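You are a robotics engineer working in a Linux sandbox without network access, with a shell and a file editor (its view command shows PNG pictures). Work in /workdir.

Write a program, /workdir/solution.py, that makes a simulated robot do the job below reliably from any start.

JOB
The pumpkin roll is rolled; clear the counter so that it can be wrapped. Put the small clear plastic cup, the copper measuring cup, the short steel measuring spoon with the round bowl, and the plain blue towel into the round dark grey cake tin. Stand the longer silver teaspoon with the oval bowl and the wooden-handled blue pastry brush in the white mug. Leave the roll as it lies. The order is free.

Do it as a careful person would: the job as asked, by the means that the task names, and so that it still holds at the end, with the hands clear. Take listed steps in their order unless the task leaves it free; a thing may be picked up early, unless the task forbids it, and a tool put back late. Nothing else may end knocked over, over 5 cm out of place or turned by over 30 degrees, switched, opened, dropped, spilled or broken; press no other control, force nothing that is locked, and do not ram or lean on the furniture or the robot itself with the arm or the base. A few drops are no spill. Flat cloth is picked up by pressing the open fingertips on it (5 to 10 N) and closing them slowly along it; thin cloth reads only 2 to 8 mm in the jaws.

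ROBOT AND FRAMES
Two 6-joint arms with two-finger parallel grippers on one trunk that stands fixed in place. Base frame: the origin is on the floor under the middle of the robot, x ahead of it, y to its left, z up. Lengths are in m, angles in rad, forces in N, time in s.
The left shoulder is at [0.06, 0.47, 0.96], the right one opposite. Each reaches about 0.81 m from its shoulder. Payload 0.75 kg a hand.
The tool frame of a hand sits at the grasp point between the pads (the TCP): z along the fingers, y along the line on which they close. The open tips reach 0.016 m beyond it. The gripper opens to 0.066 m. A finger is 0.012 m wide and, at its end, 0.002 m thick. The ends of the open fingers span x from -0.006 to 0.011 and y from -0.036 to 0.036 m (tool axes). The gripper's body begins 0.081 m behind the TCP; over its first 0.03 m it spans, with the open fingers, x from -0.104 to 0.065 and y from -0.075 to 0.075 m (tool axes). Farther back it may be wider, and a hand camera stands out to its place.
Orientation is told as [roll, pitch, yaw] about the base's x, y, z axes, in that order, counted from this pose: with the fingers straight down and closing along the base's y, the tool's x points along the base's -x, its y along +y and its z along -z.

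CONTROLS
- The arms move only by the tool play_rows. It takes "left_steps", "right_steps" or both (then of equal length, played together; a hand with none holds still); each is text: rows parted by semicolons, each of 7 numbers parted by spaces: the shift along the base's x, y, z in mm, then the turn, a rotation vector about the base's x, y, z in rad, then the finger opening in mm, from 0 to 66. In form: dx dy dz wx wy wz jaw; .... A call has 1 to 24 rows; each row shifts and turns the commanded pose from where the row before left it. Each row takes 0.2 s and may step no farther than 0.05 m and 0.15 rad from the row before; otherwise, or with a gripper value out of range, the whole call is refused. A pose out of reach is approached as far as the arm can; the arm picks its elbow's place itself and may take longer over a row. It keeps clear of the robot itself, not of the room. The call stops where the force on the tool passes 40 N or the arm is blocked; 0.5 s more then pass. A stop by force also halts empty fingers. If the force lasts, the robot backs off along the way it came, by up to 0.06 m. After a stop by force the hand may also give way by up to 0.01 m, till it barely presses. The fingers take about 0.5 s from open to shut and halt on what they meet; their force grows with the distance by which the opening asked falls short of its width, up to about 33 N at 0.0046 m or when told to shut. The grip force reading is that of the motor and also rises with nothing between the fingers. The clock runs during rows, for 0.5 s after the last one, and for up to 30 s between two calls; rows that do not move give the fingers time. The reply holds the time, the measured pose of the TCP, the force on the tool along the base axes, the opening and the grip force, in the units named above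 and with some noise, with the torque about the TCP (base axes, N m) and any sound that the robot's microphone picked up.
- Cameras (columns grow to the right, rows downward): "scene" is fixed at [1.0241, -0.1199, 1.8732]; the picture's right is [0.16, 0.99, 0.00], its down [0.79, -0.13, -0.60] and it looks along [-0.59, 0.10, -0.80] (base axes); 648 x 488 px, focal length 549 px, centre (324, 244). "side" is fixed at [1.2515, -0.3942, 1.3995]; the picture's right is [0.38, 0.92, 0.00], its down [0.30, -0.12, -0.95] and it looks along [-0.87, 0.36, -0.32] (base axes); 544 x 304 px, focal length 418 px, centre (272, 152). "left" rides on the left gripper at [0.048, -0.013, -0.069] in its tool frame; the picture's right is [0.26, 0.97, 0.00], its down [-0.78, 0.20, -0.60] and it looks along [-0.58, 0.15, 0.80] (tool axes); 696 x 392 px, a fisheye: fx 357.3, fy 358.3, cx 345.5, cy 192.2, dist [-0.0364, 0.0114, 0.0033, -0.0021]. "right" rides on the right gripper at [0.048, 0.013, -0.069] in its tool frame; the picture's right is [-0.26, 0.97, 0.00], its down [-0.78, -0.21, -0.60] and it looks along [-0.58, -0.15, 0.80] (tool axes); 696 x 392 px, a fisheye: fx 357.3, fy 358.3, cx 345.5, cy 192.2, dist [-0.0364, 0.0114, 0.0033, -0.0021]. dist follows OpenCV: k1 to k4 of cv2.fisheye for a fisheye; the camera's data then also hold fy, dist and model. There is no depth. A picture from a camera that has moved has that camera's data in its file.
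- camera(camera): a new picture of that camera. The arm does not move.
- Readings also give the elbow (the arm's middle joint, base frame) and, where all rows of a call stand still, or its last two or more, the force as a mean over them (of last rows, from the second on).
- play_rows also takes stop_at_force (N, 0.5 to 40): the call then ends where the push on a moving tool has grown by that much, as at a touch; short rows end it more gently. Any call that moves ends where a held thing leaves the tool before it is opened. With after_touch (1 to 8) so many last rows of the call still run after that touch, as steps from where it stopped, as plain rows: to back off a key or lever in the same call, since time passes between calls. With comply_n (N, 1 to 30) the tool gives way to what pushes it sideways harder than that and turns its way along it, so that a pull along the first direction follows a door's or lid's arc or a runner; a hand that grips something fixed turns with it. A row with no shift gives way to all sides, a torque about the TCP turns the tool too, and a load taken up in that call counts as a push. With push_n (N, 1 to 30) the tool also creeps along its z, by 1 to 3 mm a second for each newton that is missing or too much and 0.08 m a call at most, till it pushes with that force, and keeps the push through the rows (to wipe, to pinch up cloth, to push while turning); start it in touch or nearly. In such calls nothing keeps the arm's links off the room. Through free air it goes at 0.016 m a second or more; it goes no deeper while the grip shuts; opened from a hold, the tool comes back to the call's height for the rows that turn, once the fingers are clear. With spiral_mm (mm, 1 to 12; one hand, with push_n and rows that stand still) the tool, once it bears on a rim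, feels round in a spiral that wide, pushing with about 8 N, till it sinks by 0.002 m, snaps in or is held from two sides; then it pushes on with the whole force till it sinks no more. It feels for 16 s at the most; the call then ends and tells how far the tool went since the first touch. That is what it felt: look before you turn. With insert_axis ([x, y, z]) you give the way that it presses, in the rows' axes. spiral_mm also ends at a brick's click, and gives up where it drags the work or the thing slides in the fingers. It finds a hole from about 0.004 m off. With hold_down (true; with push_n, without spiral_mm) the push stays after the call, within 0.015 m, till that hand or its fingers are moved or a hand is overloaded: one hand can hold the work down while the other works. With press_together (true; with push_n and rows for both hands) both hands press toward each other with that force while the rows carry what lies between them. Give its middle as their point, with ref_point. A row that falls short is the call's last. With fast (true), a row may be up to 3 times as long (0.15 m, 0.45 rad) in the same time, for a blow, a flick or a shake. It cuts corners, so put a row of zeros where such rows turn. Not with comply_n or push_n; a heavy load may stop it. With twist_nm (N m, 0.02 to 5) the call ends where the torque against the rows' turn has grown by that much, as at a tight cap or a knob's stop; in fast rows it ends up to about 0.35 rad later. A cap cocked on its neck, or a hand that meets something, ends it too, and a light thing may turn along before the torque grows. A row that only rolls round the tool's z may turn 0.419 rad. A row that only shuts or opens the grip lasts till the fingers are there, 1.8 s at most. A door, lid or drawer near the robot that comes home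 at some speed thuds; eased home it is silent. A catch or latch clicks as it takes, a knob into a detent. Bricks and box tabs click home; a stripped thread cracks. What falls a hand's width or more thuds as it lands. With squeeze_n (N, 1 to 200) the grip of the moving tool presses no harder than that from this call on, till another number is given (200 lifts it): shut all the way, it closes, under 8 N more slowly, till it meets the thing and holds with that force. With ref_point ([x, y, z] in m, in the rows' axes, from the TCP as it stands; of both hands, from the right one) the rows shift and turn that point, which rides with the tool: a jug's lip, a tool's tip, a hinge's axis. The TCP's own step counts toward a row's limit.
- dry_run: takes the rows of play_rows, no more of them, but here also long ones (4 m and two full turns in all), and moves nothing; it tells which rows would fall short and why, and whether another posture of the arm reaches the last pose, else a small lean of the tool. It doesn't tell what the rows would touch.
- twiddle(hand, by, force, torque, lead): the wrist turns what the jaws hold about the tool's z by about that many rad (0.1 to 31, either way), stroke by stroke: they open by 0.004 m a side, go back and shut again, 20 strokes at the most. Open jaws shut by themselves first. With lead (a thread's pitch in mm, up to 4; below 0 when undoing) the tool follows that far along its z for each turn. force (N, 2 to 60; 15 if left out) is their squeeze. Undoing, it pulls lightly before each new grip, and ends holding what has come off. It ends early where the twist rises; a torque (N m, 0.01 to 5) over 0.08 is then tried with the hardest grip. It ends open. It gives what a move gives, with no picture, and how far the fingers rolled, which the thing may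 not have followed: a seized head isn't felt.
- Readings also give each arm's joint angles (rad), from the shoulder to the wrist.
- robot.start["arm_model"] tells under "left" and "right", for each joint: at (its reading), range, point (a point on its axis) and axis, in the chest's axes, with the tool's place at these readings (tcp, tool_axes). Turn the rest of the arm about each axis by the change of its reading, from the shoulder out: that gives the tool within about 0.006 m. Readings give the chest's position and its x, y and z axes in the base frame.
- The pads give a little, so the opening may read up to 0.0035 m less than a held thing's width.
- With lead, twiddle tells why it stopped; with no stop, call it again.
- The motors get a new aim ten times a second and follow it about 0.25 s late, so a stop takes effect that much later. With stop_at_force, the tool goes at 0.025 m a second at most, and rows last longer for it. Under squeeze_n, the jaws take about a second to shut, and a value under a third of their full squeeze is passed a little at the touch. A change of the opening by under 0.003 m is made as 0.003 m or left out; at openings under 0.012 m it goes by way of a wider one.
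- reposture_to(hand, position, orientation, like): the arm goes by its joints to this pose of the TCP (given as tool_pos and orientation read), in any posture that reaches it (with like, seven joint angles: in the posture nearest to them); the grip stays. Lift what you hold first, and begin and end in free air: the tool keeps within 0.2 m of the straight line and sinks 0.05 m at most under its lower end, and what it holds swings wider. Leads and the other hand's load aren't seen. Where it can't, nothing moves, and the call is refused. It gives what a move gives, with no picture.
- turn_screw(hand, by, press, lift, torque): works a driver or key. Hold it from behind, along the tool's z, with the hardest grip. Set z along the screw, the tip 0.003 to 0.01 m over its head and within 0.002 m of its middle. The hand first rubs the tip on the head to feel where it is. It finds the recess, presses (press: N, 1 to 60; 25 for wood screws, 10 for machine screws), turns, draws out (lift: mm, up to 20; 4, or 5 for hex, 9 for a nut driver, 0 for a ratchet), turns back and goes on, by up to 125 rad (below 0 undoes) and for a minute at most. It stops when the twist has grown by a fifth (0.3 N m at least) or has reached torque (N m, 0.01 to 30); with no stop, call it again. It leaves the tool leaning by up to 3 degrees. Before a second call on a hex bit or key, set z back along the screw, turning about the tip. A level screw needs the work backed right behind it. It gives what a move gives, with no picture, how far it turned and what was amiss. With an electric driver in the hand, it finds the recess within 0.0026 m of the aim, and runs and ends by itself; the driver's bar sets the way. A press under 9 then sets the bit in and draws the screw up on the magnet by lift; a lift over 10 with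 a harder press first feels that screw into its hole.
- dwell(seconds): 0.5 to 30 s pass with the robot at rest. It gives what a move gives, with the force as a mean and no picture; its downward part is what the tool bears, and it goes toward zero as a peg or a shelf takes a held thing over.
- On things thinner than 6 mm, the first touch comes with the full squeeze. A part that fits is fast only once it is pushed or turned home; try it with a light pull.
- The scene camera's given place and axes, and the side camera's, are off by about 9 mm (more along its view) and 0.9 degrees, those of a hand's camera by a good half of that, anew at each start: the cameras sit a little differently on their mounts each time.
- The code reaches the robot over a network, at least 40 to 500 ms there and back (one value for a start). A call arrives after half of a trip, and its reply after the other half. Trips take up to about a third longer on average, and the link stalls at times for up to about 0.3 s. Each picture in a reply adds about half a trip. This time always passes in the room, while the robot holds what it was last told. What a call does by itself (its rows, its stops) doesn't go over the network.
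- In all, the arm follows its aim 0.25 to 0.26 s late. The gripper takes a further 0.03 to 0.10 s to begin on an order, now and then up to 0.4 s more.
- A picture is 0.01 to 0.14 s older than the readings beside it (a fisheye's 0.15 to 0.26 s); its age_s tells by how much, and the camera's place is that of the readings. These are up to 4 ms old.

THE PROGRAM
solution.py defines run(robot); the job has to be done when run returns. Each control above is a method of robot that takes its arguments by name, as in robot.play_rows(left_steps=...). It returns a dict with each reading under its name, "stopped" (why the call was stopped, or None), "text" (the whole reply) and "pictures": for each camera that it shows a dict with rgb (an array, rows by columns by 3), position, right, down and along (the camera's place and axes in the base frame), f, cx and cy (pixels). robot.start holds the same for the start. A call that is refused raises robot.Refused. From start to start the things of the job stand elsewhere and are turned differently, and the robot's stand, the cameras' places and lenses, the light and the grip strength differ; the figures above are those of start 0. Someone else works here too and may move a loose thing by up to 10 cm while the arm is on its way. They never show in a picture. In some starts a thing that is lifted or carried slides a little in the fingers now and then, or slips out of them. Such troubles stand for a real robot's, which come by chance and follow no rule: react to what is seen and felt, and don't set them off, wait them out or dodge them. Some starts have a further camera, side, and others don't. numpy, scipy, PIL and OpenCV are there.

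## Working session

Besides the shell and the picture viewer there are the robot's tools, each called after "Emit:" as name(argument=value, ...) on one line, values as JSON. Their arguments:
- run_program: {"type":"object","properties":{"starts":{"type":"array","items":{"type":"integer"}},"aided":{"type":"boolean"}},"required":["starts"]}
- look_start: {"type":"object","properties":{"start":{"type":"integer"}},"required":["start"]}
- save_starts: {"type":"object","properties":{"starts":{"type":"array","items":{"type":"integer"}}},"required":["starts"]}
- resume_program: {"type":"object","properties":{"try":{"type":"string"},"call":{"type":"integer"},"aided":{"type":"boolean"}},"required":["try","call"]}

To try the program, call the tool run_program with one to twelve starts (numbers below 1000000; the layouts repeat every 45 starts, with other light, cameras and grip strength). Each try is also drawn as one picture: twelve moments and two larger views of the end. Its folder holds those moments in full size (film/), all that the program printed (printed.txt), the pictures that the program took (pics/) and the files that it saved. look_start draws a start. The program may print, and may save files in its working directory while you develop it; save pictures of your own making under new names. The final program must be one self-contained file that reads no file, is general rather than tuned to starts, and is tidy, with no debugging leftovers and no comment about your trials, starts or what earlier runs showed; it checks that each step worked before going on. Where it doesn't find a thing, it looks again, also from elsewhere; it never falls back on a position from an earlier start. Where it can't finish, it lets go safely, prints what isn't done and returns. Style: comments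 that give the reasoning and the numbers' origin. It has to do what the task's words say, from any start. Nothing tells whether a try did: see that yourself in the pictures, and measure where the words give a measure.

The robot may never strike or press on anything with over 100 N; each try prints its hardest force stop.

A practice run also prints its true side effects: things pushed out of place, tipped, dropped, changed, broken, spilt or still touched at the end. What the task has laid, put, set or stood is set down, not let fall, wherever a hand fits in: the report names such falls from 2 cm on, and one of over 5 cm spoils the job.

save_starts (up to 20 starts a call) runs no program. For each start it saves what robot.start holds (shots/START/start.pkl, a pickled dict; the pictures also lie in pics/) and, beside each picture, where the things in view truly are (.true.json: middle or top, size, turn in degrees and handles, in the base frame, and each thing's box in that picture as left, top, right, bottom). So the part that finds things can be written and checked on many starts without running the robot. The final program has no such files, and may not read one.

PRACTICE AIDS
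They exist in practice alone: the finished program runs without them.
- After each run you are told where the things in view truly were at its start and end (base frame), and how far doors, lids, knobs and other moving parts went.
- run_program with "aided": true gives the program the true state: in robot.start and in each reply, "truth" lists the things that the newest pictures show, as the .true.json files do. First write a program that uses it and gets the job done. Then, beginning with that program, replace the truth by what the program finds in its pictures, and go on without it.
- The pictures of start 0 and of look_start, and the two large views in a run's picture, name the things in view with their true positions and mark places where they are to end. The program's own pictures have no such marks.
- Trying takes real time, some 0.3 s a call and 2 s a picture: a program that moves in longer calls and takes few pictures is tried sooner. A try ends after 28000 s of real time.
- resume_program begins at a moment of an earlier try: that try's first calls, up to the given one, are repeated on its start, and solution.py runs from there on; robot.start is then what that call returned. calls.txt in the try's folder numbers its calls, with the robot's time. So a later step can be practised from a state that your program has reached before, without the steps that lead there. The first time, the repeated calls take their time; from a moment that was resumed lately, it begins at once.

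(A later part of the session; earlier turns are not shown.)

```bash
cd /workdir && cat src/a_head.py src/b_kin.py src/d_hand.py src/e_arm.py
```

```text
"""Clear the counter: two cups, the measuring spoon and the towel go into the cake tin,
the teaspoon and the pastry brush are stood in the mug.

Lengths are in m, angles in rad; a pose is a pair (position, rotation matrix).
"""
import copy
from contextlib import suppress
from functools import cached_property, partial

import cv2
import numpy as np
from scipy.ndimage import distance_transform_edt, map_coordinates
from scipy.spatial.transform import Rotation

TOP = 0.91                      # height of a standard counter; the calibration takes up the rest
UP = np.array([0.0, 0.0, 1.0])
DOWN = np.diag([-1.0, 1.0, -1.0])   # tool axes at roll = pitch = yaw = 0
RANDOM = np.random.default_rng(0)


class Trouble(Exception):
    """A step did not work; the caller looks again and retries."""


class NoWay(Trouble):
    """Nothing has moved, for no fitting move was found."""


# ---------------------------------------------------------------- geometry

def rot(vector):
    return Rotation.from_rotvec(vector).as_matrix()


def rotvec(matrix):
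    return Rotation.from_matrix(matrix).as_rotvec()


def about(axis, angle):
    """Rotations about x, y or z (axis 0, 1, 2) for an array of angles."""
    angle = np.asarray(angle, float)
    i, j = (axis + 1) % 3, (axis + 2) % 3
    m = np.zeros(angle.shape + (3, 3))
    m[..., axis, axis] = 1
    m[..., i, i] = m[..., j, j] = np.cos(angle)
    m[..., j, i] = np.sin(angle)
    m[..., i, j] = -m[..., j, i]
    return m


def apply(matrix, vector):
    return np.einsum('...ij,...j->...i', matrix, vector)


def inverse(matrix):
    return np.swapaxes(matrix, -1, -2)


def unit(vector):
    return vector / np.linalg.norm(vector, axis=-1, keepdims=True)


def apart(a, b):
    """Seen from above."""
    return np.linalg.norm((a - b)[..., :2], axis=-1)


def heading(angle):
    angle = np.asarray(angle, float)
    return np.stack([np.cos(angle), np.sin(angle), np.zeros(angle.shape)], -1)


def wrap(angle):
    return (angle + np.pi) % (2 * np.pi) - np.pi


def tool_axes(azimuth, tilt, roll=0.0):
    """Fingers leaning from straight down by `tilt` toward `azimuth`, rolled about themselves."""
    return about(2, azimuth) @ about(1, -np.asarray(tilt)) @ about(2, roll) @ DOWN


def combinations(*lists):
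    return [a.ravel() for a in np.meshgrid(*lists, indexing='ij')]


# ---------------------------------------------------------------- kinematics

# Links and joint ranges, as robot.start["arm_model"] tells them.
UPPER_ARM, FOREARM, HAND = 0.3059, 0.300, 0.1997
CRANK = 0.1963                  # the elbow lies this far off the upper arm's zero direction
SHOULDER = {'left': np.array([0.06, 0.47, 0.96]), 'right': np.array([0.06, -0.47, 0.96])}
MIRROR = {'left': np.array([-1.0, 1, 1, -1, 1, -1]), 'right': np.ones(6)}
# Inside the true ranges by 0.1 rad; the elbow and the wrist also stay 0.3 rad from straight,
# where the arm's own solver could switch to another posture.
LOW = np.array([-2.0, -1.7, CRANK + 0.3, -2.2, 0.3, -2.95])
HIGH = np.array([2.0, 1.12, 3.0, 2.2, 2.1, 2.95])


def forward(q):
    """Elbow, wrist and TCP from the shoulder, and the tool's axes, for arrays of joint angles."""
    waist = about(2, q[..., 0])
    forearm = waist @ about(1, q[..., 1] + q[..., 2])
    axes = forearm @ about(2, q[..., 3]) @ about(1, q[..., 4]) @ about(2, q[..., 5])
    elbow = UPPER_ARM * (waist @ about(1, q[..., 1] + CRANK))[..., 2]
    wrist = elbow + FOREARM * forearm[..., 2]
    return elbow, wrist, wrist + HAND * axes[..., 2], axes


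def backward(tcp, axes):
    """Elbow-up joint angles for TCPs given from the shoulder; out of reach the elbow is straight."""
    x, y, z = np.moveaxis(tcp - HAND * axes[..., 2], -1, 0)
    cosine = (x * x + y * y + z * z - UPPER_ARM ** 2 - FOREARM ** 2) / (2 * UPPER_ARM * FOREARM)
    bend = np.arccos(np.clip(cosine, -1, 1))
    waist = np.arctan2(y, x)
    lean = (np.arctan2(np.hypot(x, y), z)
            - np.arctan2(FOREARM * np.sin(bend), UPPER_ARM + FOREARM * np.cos(bend)))
    m = inverse(about(2, waist) @ about(1, lean + bend)) @ axes
    return np.stack([waist, lean - CRANK, bend + CRANK, np.arctan2(m[..., 1, 2], m[..., 0, 2]),
                     np.arccos(np.clip(m[..., 2, 2], -1, 1)),
                     np.arctan2(m[..., 2, 1], -m[..., 2, 0])], -1)


def slack(q):
    """How far the tightest joint is from its limit; negative where the pose is out of reach."""
    return np.minimum(q - LOW, HIGH - q).min(-1)


class Kinematics:
    """Where an arm truly is. `errors` holds what the calibration finds: six joint offsets,
    shift and turn of the arm's base, shift and turn of the camera on the hand."""

    # Expected sizes: the task names 2 to 6 degrees at the hand (mostly the light wrist joints)
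    # and about 5 mm and half a degree for the camera's mount.
    SPREAD = np.array([.012, .008, .008, .035, .035, .035] + [.002] * 3 + [.007] * 3
                      + [.004] * 3 + [.006] * 3)

    def __init__(self, side):
        self.side = side
        self.errors = np.zeros(18)

    def joints(self, reply):
        return np.array(reply[self.side + '_joint angles'])[[0, 1, 3, 4, 5, 6]] * MIRROR[self.side]

    def nominal(self, q):
        """The tool's pose as the robot itself reckons it."""
        _, _, tcp, axes = forward(q)
        return SHOULDER[self.side] + tcp, axes

    def chain(self, q, errors=None):
        """True elbow, wrist, TCP and tool axes at these joint readings."""
        e = self.errors if errors is None else errors
        base, turn = SHOULDER[self.side] + e[6:9], rot(e[9:12])
        *points, axes = forward(q + e[:6])
        return *(base + point @ turn.T for point in points), turn @ axes

    def pose(self, q):
        return self.chain(q)[2:]

    def solve(self, tcp, axes):
        """Joint readings at which the tool truly has this pose."""
        e = self.errors
        turn = rot(e[9:12])
        return backward((tcp - SHOULDER[self.side] - e[6:9]) @ turn, turn.T @ axes) - e[:6]


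# ---------------------------------------------------------------- the hand's shape

OPEN = 0.066


def box(x, y, z, spacing):
    """Points on the faces of a box."""
    axes = [np.linspace(a, b, int(np.ceil((b - a) / spacing)) + 1) for a, b in (x, y, z)]
    points = np.stack(combinations(*axes), -1)
    return points[((points == points.min(0)) | (points == points.max(0))).any(1)]


# Sections through a finger, measured in pictures of the hand: z, the two edges in x, and the
# inner and outer face in y from the pad.
FINGER = np.array([[.016, -.003, .008, 0, .002], [-.02, -.018, .018, .002, .017],
                   [-.043, -.027, .027, .004, .025], [-.072, -.021, .021, .007, .029]])


def finger_points(opening, heights=(.016, .01, .003, -.005, -.013, -.022, -.032, -.043, -.057)):
    """Points along the edges of both fingers, in tool axes, for one opening or an array of them."""
    z = np.array(heights)
    x0, x1, y0, y1 = (np.interp(-z, -FINGER[:, 0], column) for column in FINGER.T[1:])
    one = np.array([(x, y, z) for x in (x0, (x0 + x1) / 2, x1) for y in (y0, y1)])
    one = one.transpose(2, 0, 1).reshape(-1, 3) + np.multiply.outer(opening, [(0, 0.5, 0)])
    return np.concatenate([one, one * (1, -1, 1)], -2)


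def palm_parts(side):
    """The finger rail, the camera, the housing opposite it, its bracket and the motor, in tool
    axes. The points lie close enough that a thin rim cannot slip in between them."""
    y = -.014 if side == 'left' else .014
    camera = [(x, y + dy, z) for x, z in ((.04, -.08), (.055, -.072), (.063, -.081), (.052, -.092), (.03, -.095))
              for dy in (-.008, .008)]
    return [box((-.022, .022), (-.076, .076), (-.107, -.072), .015), np.array(camera),
            box((-.107, -.055), (-.024, .024), (-.14, -.1), .014),
            box((-.045, .024), (-.02, .02), (-.134, -.112), .014),
            box((-.03, .03), (-.03, .03), (-.2, -.14), .02)]

# ---------------------------------------------------------------- moving an arm

class Arm(Kinematics):
    """Moves the tool to true poses, making up for the lag of the soft joints."""

    # Measured between command and reading: each joint trails by its friction band.
    BAND = np.array([.003, .016, .007, .003, .004, .004])

    def __init__(self, robot, side):
        super().__init__(side)
        self.robot = robot
        self.palm = np.vstack(palm_parts(side))
        self.jaw = OPEN                 # the opening that is asked for
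        self.held = None                # the thing in the fingers, in tool axes
        self.parked = False
        self.aim = None                 # the commanded pose, while it is known
        self.sense = np.zeros(6, int)   # the way each joint last turned
        self.trim = np.zeros((3, 6))    # by sense: what the lag model has lately missed
        self.read(robot.start)
        self.goal = self.q              # where the last move was meant to end
        self.lens = View(robot.start['pictures'][side], self)

    def read(self, reply):
        self.reply = reply
        self.q = self.joints(reply)
        self.opening = reply[self.side + '_opening']

    def lag(self, q, sense):
        """By how much the command has to lead; the arm's weight sags shoulder and elbow."""
        elbow, wrist, tcp, _ = forward(q)
        levers = np.array([elbow, wrist, tcp])[:, :2] @ heading(q[0])[:2]
        sag = 0, levers @ (.026, .03, .014), .006, 0, 0, 0
        return self.BAND * sense + self.trim[sense, range(6)] - sag

    def sync(self):
        """Rows are steps from the commanded pose, which a stop leaves unknown: set it anew."""
        self.sense[:] = 0
        tcp, axes = self.nominal(self.q + self.lag(self.q, self.sense))
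        try:
            self.read(self.robot.reposture_to(
                hand=self.side, position=tcp.tolist(), like=list(self.reply[self.side + '_joint angles']),
                orientation=Rotation.from_matrix(axes @ DOWN).as_euler('xyz').tolist()))
        except self.robot.Refused:      # the measured pose is the next best guess
            tcp, axes = self.nominal(self.q)
        self.aim, self.goal = (tcp, axes), self.q

    def play(self, rows, **options):
        """Play rows of (shift, turn, opening)."""
        text = ['%.3f %.3f %.3f %.5f %.5f %.5f %.1f' % (*shift * 1000, *turn, jaw * 1000)
                for shift, turn, jaw in rows]
        for part in np.array_split(text, -(-len(text) // 24)):
            self.read(self.robot.play_rows(**{self.side + '_steps': ';'.join(part)}, **options))
            if self.reply['stopped']:
                self.aim = None
                raise Trouble('the %s arm stopped: %s' % (self.side, self.reply['stopped']))

    def follow(self, path, step=0.035, learn=True):
        """Go through joint waypoints at about `step` a row, easing in and out. Without `learn`
        the move may end in touch."""
        if self.aim is None:
            self.sync()
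        path = densify(np.vstack([self.q, path]))
        tcp, axes = self.nominal(path)
        turns = np.c_[np.linalg.norm(rotvec(axes[1:] @ inverse(axes[:-1])), axis=1), np.diff(path, axis=0)]
        # 0.13 rad of the tool or of a joint count as 35 mm.
        effort = np.maximum(np.linalg.norm(np.diff(tcp, axis=0), axis=1), 0.27 * np.abs(turns).max(1))
        effort = np.r_[0, np.cumsum(effort + 1e-9)]
        speeds = np.r_[0.5, np.ones(int(effort[-1] / step)), 0.6, 0.2]
        rows, turned, run = [], path[0].copy(), np.zeros(6)
        for mark in np.cumsum(speeds) / speeds.sum() * effort[-1]:
            q = np.array([np.interp(mark, effort, joint) for joint in path.T])
            moving = np.abs(q - turned) > 0.0016        # one count of the encoders
            sense = np.where(moving, np.sign(q - turned), self.sense).astype(int)
            run = np.where(sense == self.sense, run, 0) + moving * np.abs(q - turned)
            turned[moving], self.sense = q[moving], sense
            aim = self.nominal(q + self.lag(q, sense))
            shift, turn = aim[0] - self.aim[0], rotvec(aim[1] @ self.aim[1].T)
            parts = int(max(np.linalg.norm(shift) / 0.049, np.linalg.norm(turn) / 0.148)) + 1
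            rows += [(shift / parts, turn / parts, self.jaw)] * parts
            self.aim = aim
        self.goal, self.parked = path[-1], False
        self.play(rows)
        if learn:
            # Joints that were well under way show their true lag.
            missed = np.clip(self.goal - self.q, -0.01, 0.01) * (run > 0.012)
            self.trim[self.sense, range(6)] += 0.6 * missed
            self.trim = np.clip(self.trim, -0.015, 0.015)

    def slide(self, tcp, axes=None, step=0.012, learn=True):
        """Go in a straight line; gives how far the tool ended from this place."""
        here, turned = self.pose(self.q)
        turn = np.zeros(3) if axes is None else rotvec(axes @ turned.T)
        count = int(max(np.linalg.norm(tcp - here) / 0.01, np.linalg.norm(turn) / 0.05)) + 1
        shares = np.arange(1, count + 1)[:, None] / count
        path = self.solve(here + shares * (tcp - here), rot(shares * turn) @ turned)
        self.follow(np.clip(path, LOW - 0.05, HIGH + 0.05), step, learn)
        return self.pose(self.q)[0] - tcp

    def set_jaw(self, opening, **options):
        self.jaw = opening
        self.play([(np.zeros(3), np.zeros(3), opening)], **options)

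    def holds(self):
        """Empty fingers shut to 0; the towel reads 2 mm or more."""
        return bool(self.held) and self.opening > 0.001 and 'left the tool' not in str(self.reply['stopped'])

    def picture(self, screens=()):
        self.read(self.robot.dwell(seconds=0.8))        # the exposure takes a moment to adapt
        return View(self.robot.camera(camera=self.side)['pictures'][self.side], self, screens)

    def tip(self):
        """Points on the fingers and on what they hold, in tool axes."""
        return np.vstack([finger_points(self.opening)] + ([self.held.cloud[:60]] if self.held else []))

    def hulls(self):
        """Convex clusters of points that enclose the arm as it stands."""
        elbow, wrist, tcp, axes = self.chain(self.q)
        cube = box(*[(-.045, .045)] * 3, 0.09)
        hand = palm_parts(self.side) + np.split(finger_points(self.opening, (.016, -.043, -.072)), 2)
        return ([np.vstack([a + cube, b + cube]) for a, b in
                 ((SHOULDER[self.side], elbow), (elbow, wrist), (wrist, tcp - 0.14 * axes[:, 2]))]
                + [tcp + part @ axes.T for part in hand])

    def field(self, *postures):
        """Around the arm as it stands, and in these postures too."""
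        elbow, wrist, tcp, axes = self.chain(np.array([self.q, *postures]))
        joints = [SHOULDER[self.side] + 0 * tcp, elbow, wrist, tcp - 0.14 * axes[..., 2]]
        links = np.linspace(joints[:-1], joints[1:], 16).reshape(-1, 1, 3) + box(*[(-.03, .03)] * 3, 0.03)
        hand = carried(np.vstack([self.palm, self.tip()]), tcp, axes)
        return Field(np.vstack([*links, *hand]), 0.01, 0.015)


def densify(path, step=0.04):
    """Joint waypoints no more than `step` apart."""
    pieces = [np.linspace(a, b, int(np.abs(b - a).max() / step) + 2)[1:]
              for a, b in zip(path, path[1:])]
    return np.vstack([path[:1], *pieces])
```

```bash
cd /workdir && cat src/f_things.py src/g_see.py
```

```text
# ---------------------------------------------------------------- the things of the job

LEVEL, FLIPPED = np.eye(3), about(0, np.pi)


def circle(z, radius, x=0.0, across=None, count=24):
    """A level circle, or an ellipse if `across` gives its half width."""
    return heading(np.arange(count) * 2 * np.pi / count) * (radius, across or radius, 0) + (x, 0, z)


def section(x, width, low, high):
    y = width / 2
    return np.array([(x, -y, low), (x, -y, high), (x, y, high), (x, y, low)])


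def spread_out(points, count):
    """Some of the points, each the farthest from those before it, so that the first few already
    outline the shape."""
    chosen, distance = [], np.linalg.norm(points - points.mean(0), axis=1) + 1
    for _ in range(count):
        chosen.append(points[distance.argmax()])
        distance = np.minimum(distance, np.linalg.norm(points - chosen[-1], axis=1))
    return np.array(chosen)


class Field:
    """A table of the distance from a cloud of balls of this radius."""

    REACH = 0.07

    def __init__(self, cloud, cell, radius=0.0):
        self.cell, self.low = cell, cloud.min(0) - self.REACH - radius
        self.size = cloud.max(0) + self.REACH + radius - self.low
        empty = np.ones((self.size / cell).astype(int) + 2, bool)
        empty[tuple(np.round((cloud - self.low) / cell).astype(int).T)] = False
        self.table = np.float32(distance_transform_edt(empty) * cell - radius)

    def distance(self, points):
        points = points - self.low
        inside = (points > 0) & (points < self.size)
        inside = inside[..., 0] & inside[..., 1] & inside[..., 2]
        distance = np.full(inside.shape, self.REACH)
        distance[inside] = map_coordinates(self.table, points[inside].T / self.cell, order=1)
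        return distance


class Kind:
    """The shape of a thing in its own axes, which start under the middle of its bowl or head,
    with x along its handle. Each part is (colour, outline, outline, ...), lofted between these.
    Each grip is (x, z, width, round): where the fingers take it, by a round body or a flat handle."""

    def __init__(self, name, *parts, rests=(LEVEL,), grips=(), squeeze=200):
        self.name, self.grips, self.squeeze = name, np.array(grips), squeeze
        self.rests = rests      # the ways it may lie
        self.parts = [(colour, [np.vstack(pair) for pair in zip(outlines, outlines[1:])])
                      for colour, *outlines in parts]
        surface = []
        for _, *outlines in parts:
            for a, b in zip(outlines, outlines[1:]):
                for outline in np.linspace(a, b, int(np.abs(b - a).max() / 0.002) + 2):
                    after = np.roll(outline, 1, 0)
                    steps = int(np.linalg.norm(after - outline, axis=1).max() / 0.002) + 1
                    surface += list(np.linspace(outline, after, steps, endpoint=False))
        self.cloud, self.field = spread_out(np.vstack(surface), 250), Field(np.vstack(surface), 0.002)
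        self.middle = self.parts[0][1][0].mean(0)
        self.radius = np.linalg.norm(self.cloud - self.middle, axis=1).max()
        self.span = self.cloud[:, 0].min(), self.cloud[:, 0].max()
        self.handled = self.span[1] > 1.2 * self.cloud[:, 1].max()
        self.colours = {colour: [hull for same, hulls in self.parts if same == colour for hull in hulls]
                        for colour, _ in self.parts if colour}


def cup_rests(slope):
    """Upside down, upright, or on its side, rolled at most until its tab meets the counter."""
    return [FLIPPED, LEVEL, *about(1, slope - np.pi / 2) @ about(2, np.linspace(-2.03, 2.03, 7))]


# All sizes were measured in calibrated pictures.
TIN_FLOOR, TIN_RIM, TIN_INSIDE = TOP + 0.004, TOP + 0.075, 0.095
MUG_FLOOR, MUG_RIM, MUG_INSIDE = TOP + 0.010, TOP + 0.095, 0.035
TIN = Kind('cake tin', ('dark', circle(0, .098), circle(.075, .103)),
           (None, circle(.004, TIN_INSIDE), circle(.075, .098)))
MUG = Kind('mug', ('pale', circle(0, .038), circle(.095, .039)),
           ('white', circle(.094, .039), circle(.095, .039)),
           (None, circle(.01, MUG_INSIDE), circle(.095, MUG_INSIDE)),
           ('pale', *(section(0, .013, .023, .031) @ about(1, -turn) * (1.2, 1, 1) + (.039, 0, .053)
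                      for turn in np.linspace(0, np.pi, 6))))
CLEAR_CUP = Kind('clear cup', ('grey', circle(0, .017), circle(.033, .023)),
                 ('grey', section(.023, .014, .032, .033), section(.038, .014, .032, .033)),
                 rests=cup_rests(0.18), grips=[(0, .0165, .044, True)], squeeze=8)
COPPER_CUP = Kind('copper cup', ('copper', circle(0, .019), circle(.03, .028)),
                  ('copper', section(.028, .016, .029, .03), section(.046, .016, .029, .03)),
                  rests=cup_rests(0.29), grips=[(0, .015, .054, True)], squeeze=5)
MEASURING_SPOON = Kind('measuring spoon', ('steel', circle(0, .012), circle(.014, .018)),
                       ('steel', section(.018, .009, .011, .013), section(.066, .011, .009, .012)),
                       rests=(LEVEL, FLIPPED),
                       grips=[(0, .012, .036, True)] * 3 + [(x, .011, .009, False) for x in (.033, .04, .05)])
TEASPOON = Kind('teaspoon', ('steel', circle(.002, .014, 0, .009), circle(.009, .023, 0, .0145)),
                ('steel', section(.023, .005, .009, .011), section(.05, .006, .009, .011),
                 section(.117, .01, .001, .003)),
                rests=(LEVEL, FLIPPED), grips=[(x, .008, .007, False) for x in (.04, .08, .09, .1)])
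BRUSH = Kind('pastry brush',
             ('blue', section(-.027, .036, 0, .011), section(.027, .036, 0, .011)),
             ('wood', section(.027, .025, .001, .009), section(.08, .017, .001, .009),
              section(.179, .017, .001, .009)),
             grips=[(x, .005, .024 if x < .06 else .018, False) for x in (.045, .08, .095, .11, .13, .15)])
# The towel as it hangs from the fingers, in tool axes.
TOWEL = Kind('towel', ('blue', circle(.016, .06, 0, .01), circle(.11, .08, 0, .04)))


def standing(kind, foot, top, spin):
    """Position and axes of a utensil whose head stands at `foot` and whose handle runs through `top`."""
    x, y, z = np.moveaxis(top - foot, -1, 0)
    azimuth, lean = np.arctan2(y, x), np.arctan2(np.hypot(x, y), z)
    axes = about(2, azimuth) @ about(1, lean) @ about(2, spin - azimuth) @ about(1, -np.pi / 2)
    return foot - axes @ (kind.span[0], 0, 0.005), axes


class Thing:
    """A thing of known shape at a pose."""

    level = None        # the height of what it lies on

    def __init__(self, kind, position, axes):
        self.kind, self.position, self.axes = kind, position, axes

    @classmethod
    def lying(cls, kind, spot, yaw, rest=0, level=TOP):
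        """With the middle of its first part over `spot`."""
        axes = about(2, yaw) @ kind.rests[rest]
        middle = axes @ kind.middle
        thing = cls(kind, np.r_[spot[:2] - middle[:2], level - (kind.cloud @ axes[2]).min()], axes)
        thing.yaw, thing.rest, thing.level = yaw, rest, level
        return thing

    @classmethod
    def leaning(cls, kind, mug, azimuth, foot, spin):
        """Against the mug's rim at `azimuth`, its lower end `foot` from the middle toward there."""
        axis, side = mug.middle * (1, 1, 0), heading(azimuth)
        thing = cls(kind, *standing(kind, axis + foot * side + MUG_FLOOR * UP,
                                    axis + (MUG_INSIDE - 0.004) * side + MUG_RIM * UP, azimuth + spin))
        thing.azimuth, thing.foot = azimuth, foot
        return thing

    def shifted(self, shift):
        thing = copy.copy(self)
        thing.position = self.position + shift
        return thing

    def carried(self, tcp, axes):
        """For a thing given in tool axes: where it is with the tool at this pose."""
        return Thing(self.kind, tcp + axes @ self.position, axes @ self.axes)

    def seen_from(self, tcp, axes):
        return Thing(self.kind, (self.position - tcp) @ axes, axes.T @ self.axes)

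    def world(self, points):
        return self.position + points @ self.axes.T

    def distance(self, points):
        return self.kind.field.distance((points - self.position) @ self.axes)

    @property
    def middle(self):
        return self.world(self.kind.middle)

    @property
    def cloud(self):
        return self.world(self.kind.cloud)

    @property
    def hulls(self):
        return [self.world(hull) for _, hulls in self.kind.parts for hull in hulls]



# ---------------------------------------------------------------- finding things

def ramp(value, zero, one):
    return np.clip((value - zero) / (one - zero), 0, 1)


def colours(view):
    """For each colour a picture of how well each pixel has it, from 0 to 1.

    Warmth (log of red over blue) and light (log of brightness) are taken relative to the counter
    nearby, which cancels exposure, colour cast and glare.
    """
    rgb = blur(view.rgb.astype(np.float32), 0.7) + 4
    both = np.dstack([np.log(rgb[..., 0] / rgb[..., 2]), np.log(rgb.mean(-1))])
    small = cv2.resize(both, None, fx=.25, fy=.25)
    # Most of what is bright and beige below the camera is counter; glare only makes it paler.
    below = view.rays(4 * np.dstack(np.indices(small.shape[:2])[::-1])) @ view.axes[2] < -0.4
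    beige = below & (view.clear[::4, ::4] > 0) & (np.abs(small[..., 0] - 0.65) < 0.45)
    beige = np.vstack([small[beige], (0.43, 5.0)])
    counter = np.float32(np.percentile(beige[beige[:, 1] > np.percentile(beige[:, 1], 90) - 0.4], 60, 0))
    small, local = small - counter, np.zeros_like(small)
    for _ in range(3):
        alike = (np.abs(small - local) < (0.07, 0.3)).all(-1).astype(np.float32)
        local = blur(small * alike[..., None], 4) / (blur(alike, 4)[..., None] + 0.03)
    warmth, light = cv2.split(both - counter - cv2.resize(local, rgb.shape[1::-1]))
    # Measured warmth and light: clear cup -0.22, 0; mug -0.24, -0.15; steel -0.22, -0.3;
    # tin -0.29, -0.8; brush under -0.55; towel -1, -0.3; wood 0.27, -0.1; copper 0.5, -0.35;
    # floor 0.35, -1; the robot's grey trunk -0.5 to -0.3.
    blue = ramp(warmth, -0.42, -0.6)
    pale = ramp(warmth, -0.04, -0.2) * (1 - blue)
    not_red = ramp(rgb[..., 1] ** 2 / rgb[..., 0] / rgb[..., 2], 0.6, 0.8)
    return {'warmth': warmth, 'light': light, 'blue': blue, 'pale': pale,
            'cloth': ramp(warmth, -0.55, -0.75),
            'grey': pale * ramp(light, -0.45, -0.2),
            'white': pale * ramp(light, -0.9, -0.5),
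            'steel': pale * ramp(blur(light, 2), -0.85, -0.55),
            'dark': ramp(warmth, 0, -0.12) * (1 - blue) * ramp(light, 0, -0.35),
            'wood': ramp(warmth, 0.07, 0.22) * ramp(light, -0.6, -0.35),
            'copper': ramp(warmth, 0.15, 0.42) * ramp(light, -1.1, -0.75) * not_red,
            'floor': ramp(light, -0.3, -0.6) * not_red,
            'bare': ramp(np.abs(warmth), 0.16, 0.08) * ramp(blur(light, 2), -0.8, -0.5)}


class Patch:
    """A view redrawn as a plain camera would see it that looks straight at `centre`.

    Each colour is less its mean within `soft`, so that its sum over a silhouette is the contrast
    along the silhouette's edge.
    """

    def __init__(self, view, centre, half, cell, soft, kind, others):
        self.eye, self.soft = view.position, soft / cell
        distance, along = np.linalg.norm(centre - self.eye), unit(centre - self.eye)
        right = unit(np.cross(view.axes[:, 1], along))
        self.axes = np.array([right, np.cross(along, right), along]).T
        self.focal, self.middle = distance / cell, int(half / cell)
        steps = np.arange(-self.middle, self.middle + 1) * cell
        pixels = view.project(centre + steps[:, None] * right + steps[:, None, None] * self.axes[:, 1])
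        pixels = pixels.astype(np.float32)
        self.clear = sample(view.clear, pixels)
        for hull in (hull for thing in others for hull in thing.hulls):
            if ((hull - self.eye) @ along).min() > 0.01:
                fill_hull(self.clear, self.project(hull), 0)
        self.clear = cv2.erode(self.clear, np.ones((3, 3))).astype(np.float32)
        self.contrast = {}
        for colour in kind.colours:
            image = sample(view.colours[colour], pixels)
            self.contrast[colour] = (image - masked_blur(image, self.clear, self.soft)) * self.clear
        # A pixel that covers 1.5 mm of the thing counts half as much as a fine one.
        self.weight = 1 / (1 + (distance / view.focal[0] / 0.0015) ** 2)

    def project(self, points):
        p = (points - self.eye) @ self.axes
        return p[..., :2] / p[..., 2:] * self.focal + self.middle

    def match(self, thing, shifts):
        """The contrast along the thing's edge for each shift, and what it would be at best in
        the part that can be seen and in all of it."""
        moves = self.project(thing.middle + shifts) - self.project(thing.middle)
        pad, found, best = int(np.abs(moves).max()) + 2, 0, np.zeros(2)
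        for colour, hulls in thing.kind.colours.items():
            outlines = [self.project(thing.world(hull)) for hull in hulls]
            corners = np.clip(np.vstack(outlines), pad, 2 * self.middle - pad - 1).astype(int)
            (left, top), (right, bottom) = corners.min(0), corners.max(0) + 2
            shape = np.zeros((bottom - top, right - left), np.float32)
            for outline in outlines:
                fill_hull(shape, outline - (left, top))
            sums = cv2.matchTemplate(self.contrast[colour][top - pad:bottom + pad, left - pad:right + pad],
                                     shape, cv2.TM_CCORR)
            found += sample(sums, (moves + pad).astype(np.float32)[None])[0]
            edge = shape * (1 - cv2.GaussianBlur(shape, (0, 0), self.soft, borderType=cv2.BORDER_CONSTANT))
            best += (edge * self.clear[top:bottom, left:right]).sum(), edge.sum()
        return self.weight * found, self.weight * best


def fit(poses, shifts, views, others, cell):
    """Of these poses of a thing, each with each shift, the one that the views bear out best.

    Its `score` is 1 for a perfect edge; `seen` is how many whole, sharp views' worth tell of it.
    """
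    kind, corners = poses[0].kind, np.vstack([pose.world(pose.kind.cloud[:12]) for pose in poses])
    centre = (corners.min(0) + corners.max(0)) / 2
    half = 1.2 * np.linalg.norm(corners - centre, axis=1).max() + np.abs(shifts).max() + 0.015
    patches = [Patch(view, centre, half, cell, 0.004, kind, others) for view in views]
    best, most = None, -np.inf
    for pose in poses:
        found, (visible, whole) = (sum(terms) for terms in zip(*(p.match(pose, shifts) for p in patches)))
        whole /= sum(patch.weight for patch in patches)
        # A stretch of edge speaks for the pose if it has more than a fifth of the full contrast.
        if found.max() - 0.2 * visible > most:
            best, most = pose.shifted(shifts[found.argmax()]), found.max() - 0.2 * visible
            best.score, best.seen = found.max() / (visible + 0.15 * whole), visible / whole
    return best


def plane(first, second, reach, step):
    """Shifts along two directions."""
    steps = np.arange(-reach, reach + step / 2, step)
    return np.stack(combinations(steps, steps), -1) @ np.array([first, second])


def showing(views, spot, count=4):
    """The views that show this spot best. Under 20 degrees of elevation they are of no use: the
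    room is then behind a thing, and its walls mirror the counter."""
    around = spot + plane(*np.eye(3)[:2], 0.02, 0.01)
    worth = [visibility(view, view.clear, around).mean() * ramp(unit(view.position - spot)[2], 0.35, 1)
             / (1 + (np.linalg.norm(view.position - spot) / view.focal[0] / 0.0015) ** 2)
             for view in views]
    return [views[i] for i in np.argsort(worth)[::-1][:count] if worth[i] > 0.02]


def refit(thing, views, others):
    """A lying thing's pose from a guess that is good to a few millimetres; None if out of sight."""
    views = showing(views, thing.cloud.mean(0))
    if not views:
        return None
    turns = np.arange(-5, 6) * 0.002 / thing.kind.radius * thing.kind.handled
    poses = [Thing.lying(thing.kind, thing.middle, thing.yaw + turn, thing.rest, thing.level)
             for turn in np.unique(turns)]
    return fit(poses, plane(*np.eye(3)[:2], 0.006, 0.0005), views, others, 0.001)


def against_tin(view, tin):
    """What shows through the tin's mouth. Against its dark, smooth floor grey is whatever is
    lighter, copper whatever is warmer, and steel whatever glints more than the picture's grain."""
    shades, view = view.colours, copy.copy(view)
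    view.clear = view.clear & view.cover([tin.world(circle(TIN_RIM - TOP, TIN_INSIDE))])
    if view.clear.any():
        light, copper = shades['light'], ramp(shades['warmth'], -0.1, 0.2)
        lighter = ramp(light - np.percentile(light[view.clear > 0], 70), 0, 0.35)
        glints = cv2.morphologyEx(blur(np.abs(light - blur(light, 1.2)), 1), cv2.MORPH_CLOSE, np.ones((9, 9)))
        steel = ramp(glints - np.percentile(glints[view.clear > 0], 30), 0.01, 0.05)
        view.colours = dict(shades, grey=lighter * shades['pale'], copper=copper, steel=steel * (1 - copper))
    return view


def changes(before, after, mug):
    """The later of two views from one place, with every colour standing for what has changed.
    Polished steel has no colour of its own in the air or in the mug, but it does show this way."""
    ratio = np.log(blur(np.float32(after.rgb), 0.8) + 15) - np.log(blur(np.float32(before.rgb), 0.8) + 15)
    # Exposure and shadows change broadly, and the median over 80 pixels takes that out.
    broad = cv2.medianBlur(np.uint8(np.clip(ratio[::4, ::4] * 100 + 128, 0, 255)), 21)
    ratio -= cv2.resize(np.float32(broad) / 100 - 1.28, ratio.shape[1::-1])
    view = copy.copy(after)
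    view.colours = dict.fromkeys(after.colours, ramp(np.abs(ratio).max(-1), 0.05, 0.25))
    wall = after.cover(mug.hulls[:1]) & (1 - after.cover(mug.hulls[1:2]))
    view.clear = before.clear & after.clear & (1 - wall)
    return view


def fit_held(held, tcp, axes, views):
    """Where a utensil in the fingers truly is: it can only have slid and turned between the pads.
    It may also have been taken far off the meant place, if it was moved at the last moment."""
    poses = [held.carried(tcp, axes @ about(1, turn)) for turn in sorted(np.arange(-0.6, 0.61, 0.015), key=abs)]
    near = fit(poses, plane(axes[:, 0], axes[:, 2], 0.015, 0.001), views, (), 0.001)
    far = fit(poses[:9], plane(poses[0].axes[:, 0], poses[0].axes[:, 2] / 10, 0.09, 0.003), views, (), 0.002)
    return far if far.score > near.score + 0.1 else near


def fit_standing(kind, mug, views):
    """The pose of a utensil that stands in the mug and leans on its rim."""
    best = None
    for azimuth, foot, spin in (np.arange(0, 2 * np.pi, 0.2), (-.028, -.014, 0, .012), (0, np.pi / 2)), (None,) * 3:
        if best:
            azimuth = best.azimuth + np.arange(-0.15, 0.16, 0.05)
            foot, spin = best.foot + np.array([-0.006, 0, 0.006]), np.arange(8) * np.pi / 4
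        poses = [Thing.leaning(kind, mug, *choice) for choice in zip(*combinations(azimuth, foot, spin))]
        best = fit(poses, plane(*np.eye(3)[:2], 0.008, 0.001), views, (), 0.001)
    return best


def colour_map(colour, views, others, grid, height):
    """How well the views agree on this colour at this height, and their weight, as maps."""
    total = weights = 0
    for view in views:
        clear = view.clear & (1 - view.cover(hull for thing in others for hull in thing.hulls))
        pixels = grid.pixels(view, height)
        weight = sample(clear, pixels) / (1 + (grid.footprint(view, height) / 0.0015) ** 2)
        total, weights = total + weight * sample(view.colours[colour], pixels), weights + weight
    return (total / (weights + 1e-3)).astype(np.float32), weights


def search(kind, views, others, level=TOP, near=None, radius=0.14, most=8):
    """The likeliest places of a thing where the arms can reach, and within `radius` of `near`."""
    grid = Grid(*(WORK_AREA if near is None else (near - 0.14, near + 0.14)), 0.002)
    colour, (head, *_) = kind.parts[0]
    size = np.ptp(head, axis=0)
    image, weights = colour_map(colour, views, others, grid, level + max(size[2] / 2, size[2] - 0.015))
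    # Blobs as large as the thing's bowl or head.
    sigma, mask = size[:2].mean() / 3 / grid.cell, (weights > 0.05).astype(np.float32)
    blobs = (blur(image * mask, sigma) - masked_blur(image, mask, 2 * sigma) * blur(mask, sigma))
    blobs *= blur((weights / (weights + 0.2)).astype(np.float32), sigma)
    blobs *= np.min([apart(grid.points(), shoulder) for shoulder in SHOULDER.values()], 0) < 0.85
    if near is not None:
        blobs *= apart(grid.points(), near) < radius
    peaks = np.argwhere((blobs == cv2.dilate(blobs, np.ones((11, 11)))) & (blobs > 0.02))
    yaws = np.arange(0, 2 * np.pi if kind.handled else 0.01, min(0.014 / kind.radius, 0.3))
    found = []
    for spot in grid.at(peaks[np.argsort(-blobs[tuple(peaks.T)])[:most]]):
        poses = [Thing.lying(kind, spot, yaw, rest, level)
                 for rest in range(len(kind.rests)) for yaw in yaws]
        shown = showing(views, poses[0].middle)
        if shown:
            rough = fit(poses, plane(*np.eye(3)[:2], 0.004 + size[0] / 4, 0.002), shown, others, 0.002)
            found.append(refit(rough, views, others) or rough)
    return sorted(found, key=lambda thing: -thing.score)


def find_towel(views, others, height=TOP):
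    """Points on the largest blue patch at this height, one for each 4 square millimetres; None if
    it is too small. Even crumpled the towel covers twice the 20 cm2 of the brush's head."""
    grid = Grid(*WORK_AREA, 0.002)
    image, weights = colour_map('cloth', views, others, grid, height + 0.004)
    blue = cv2.morphologyEx(np.uint8((image > 0.45) & (weights > 0.03)), cv2.MORPH_OPEN, np.ones((5, 5)))
    _, labels = cv2.connectedComponents(blue)
    sizes = np.bincount(labels.ravel(), blue.ravel()) * grid.cell ** 2
    return grid.at(np.argwhere(labels == sizes.argmax()), height) if sizes.max() > 0.004 else None


def towel_lies(towel, views, others):
    """Whether what the views show of these points is still blue; a shift of 25 mm bares a seventh."""
    grid = Grid(towel.min(0) - 0.01, towel.max(0) + 0.01, 0.002)
    image, weights = colour_map('cloth', views, others, grid, TOP + 0.004)
    cells = tuple(np.round(grid.index(towel)).astype(int).T)
    return (image[cells] < 0.4)[weights[cells] > 0.03].sum() <= (weights[cells] > 0.03).sum() / 7


COUNTER = Grid((0.2, -0.9), (1.0, 1.0), 0.008)


def bare_counter(views):
    return colour_map('bare', views, (), COUNTER, TOP)[0] > 0.6


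def find_slab(views):
    """The map of the counter's extent. Colour does not tell it from a floor that shines, but only
    at its height do the speckles of different views coincide."""
    grid = Grid(*WORK_AREA)
    bands, masks = (np.array(maps) for maps in zip(*(speckles(view, grid) for view in views)))
    power = (bands ** 2).sum(0)
    agreement = blur(bands.sum(0) ** 2 - power, 8) / (blur((masks.sum(0) - 1) * power, 8) + 1)
    # It is about 0.5 on the counter and 0 elsewhere. Closing fills in what lies under things.
    slab = np.uint8(sample(agreement, np.float32(grid.index(COUNTER.points())[..., ::-1])) > 0.2)
    slab = cv2.morphologyEx(slab, cv2.MORPH_OPEN, np.ones((3, 3)))
    slab = cv2.morphologyEx(slab, cv2.MORPH_CLOSE, cv2.getStructuringElement(cv2.MORPH_ELLIPSE, (13, 13)))
    return cv2.erode(slab, np.ones((3, 3))) > 0        # the blur has widened it by a cell


def clutter(views, slab, known):
    """A field around whatever stands on the counter besides these clouds: all space above it
    through which no camera sees bare counter or, beyond its edge, the dark floor."""
    # The edge is taken to run straight on where too little of it has been seen.
    seen = np.flatnonzero(slab.sum(0) > 15)
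    edge = COUNTER.at(np.c_[slab.argmax(0)[seen], seen])

    def beyond(points):
        return points[..., 0] < np.interp(points[..., 1], edge[:, 1], edge[:, 0])

    backdrops = []
    for view in views:
        rays = view.rays(np.dstack(np.indices(view.clear.shape)[::-1])) @ view.axes.T
        floor = beyond(view.position + rays * (TOP - view.position[2]) / np.minimum(rays[..., 2:], -0.01))
        backdrops.append(view.clear & (blur(view.colours['bare'] + floor * view.colours['floor'], 2) > 0.7))
    vacant = np.zeros(COUNTER.shape, np.uint8)
    for cloud in known:
        fill_hull(vacant, COUNTER.index(cloud)[:, ::-1])
    vacant = (cv2.dilate(vacant, np.ones((5, 5))) > 0) | (COUNTER.points()[..., 0] < 0.3)
    heights = np.zeros(COUNTER.shape)
    for height in np.arange(0.01, 0.4, 0.01):
        points = COUNTER.points(TOP + height)
        # A polished base mirrors the counter and passes for bare, so only from 50 mm on must
        # there be something below.
        taken = ~vacant if height < 0.055 else (heights > height - 0.015) & ~(beyond(points) & (height > 0.085))
        for view, backdrop in zip(views, backdrops):
            taken &= visibility(view, backdrop, points) == 0
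        # What is under 24 mm across is a groove or a speck, and what is over twice as high as
        # wide is a blind spot of the cameras.
        across = 1 + 2 * max(1, int(height / 4 / COUNTER.cell))
        heights[cv2.morphologyEx(np.uint8(taken), cv2.MORPH_OPEN, np.ones((across, across))) > 0] = height
    return Field(np.vstack([COUNTER.at(np.argwhere(heights >= height), TOP + height)
                            for height in np.unique(heights)[1:]]), COUNTER.cell, 0.008)
```

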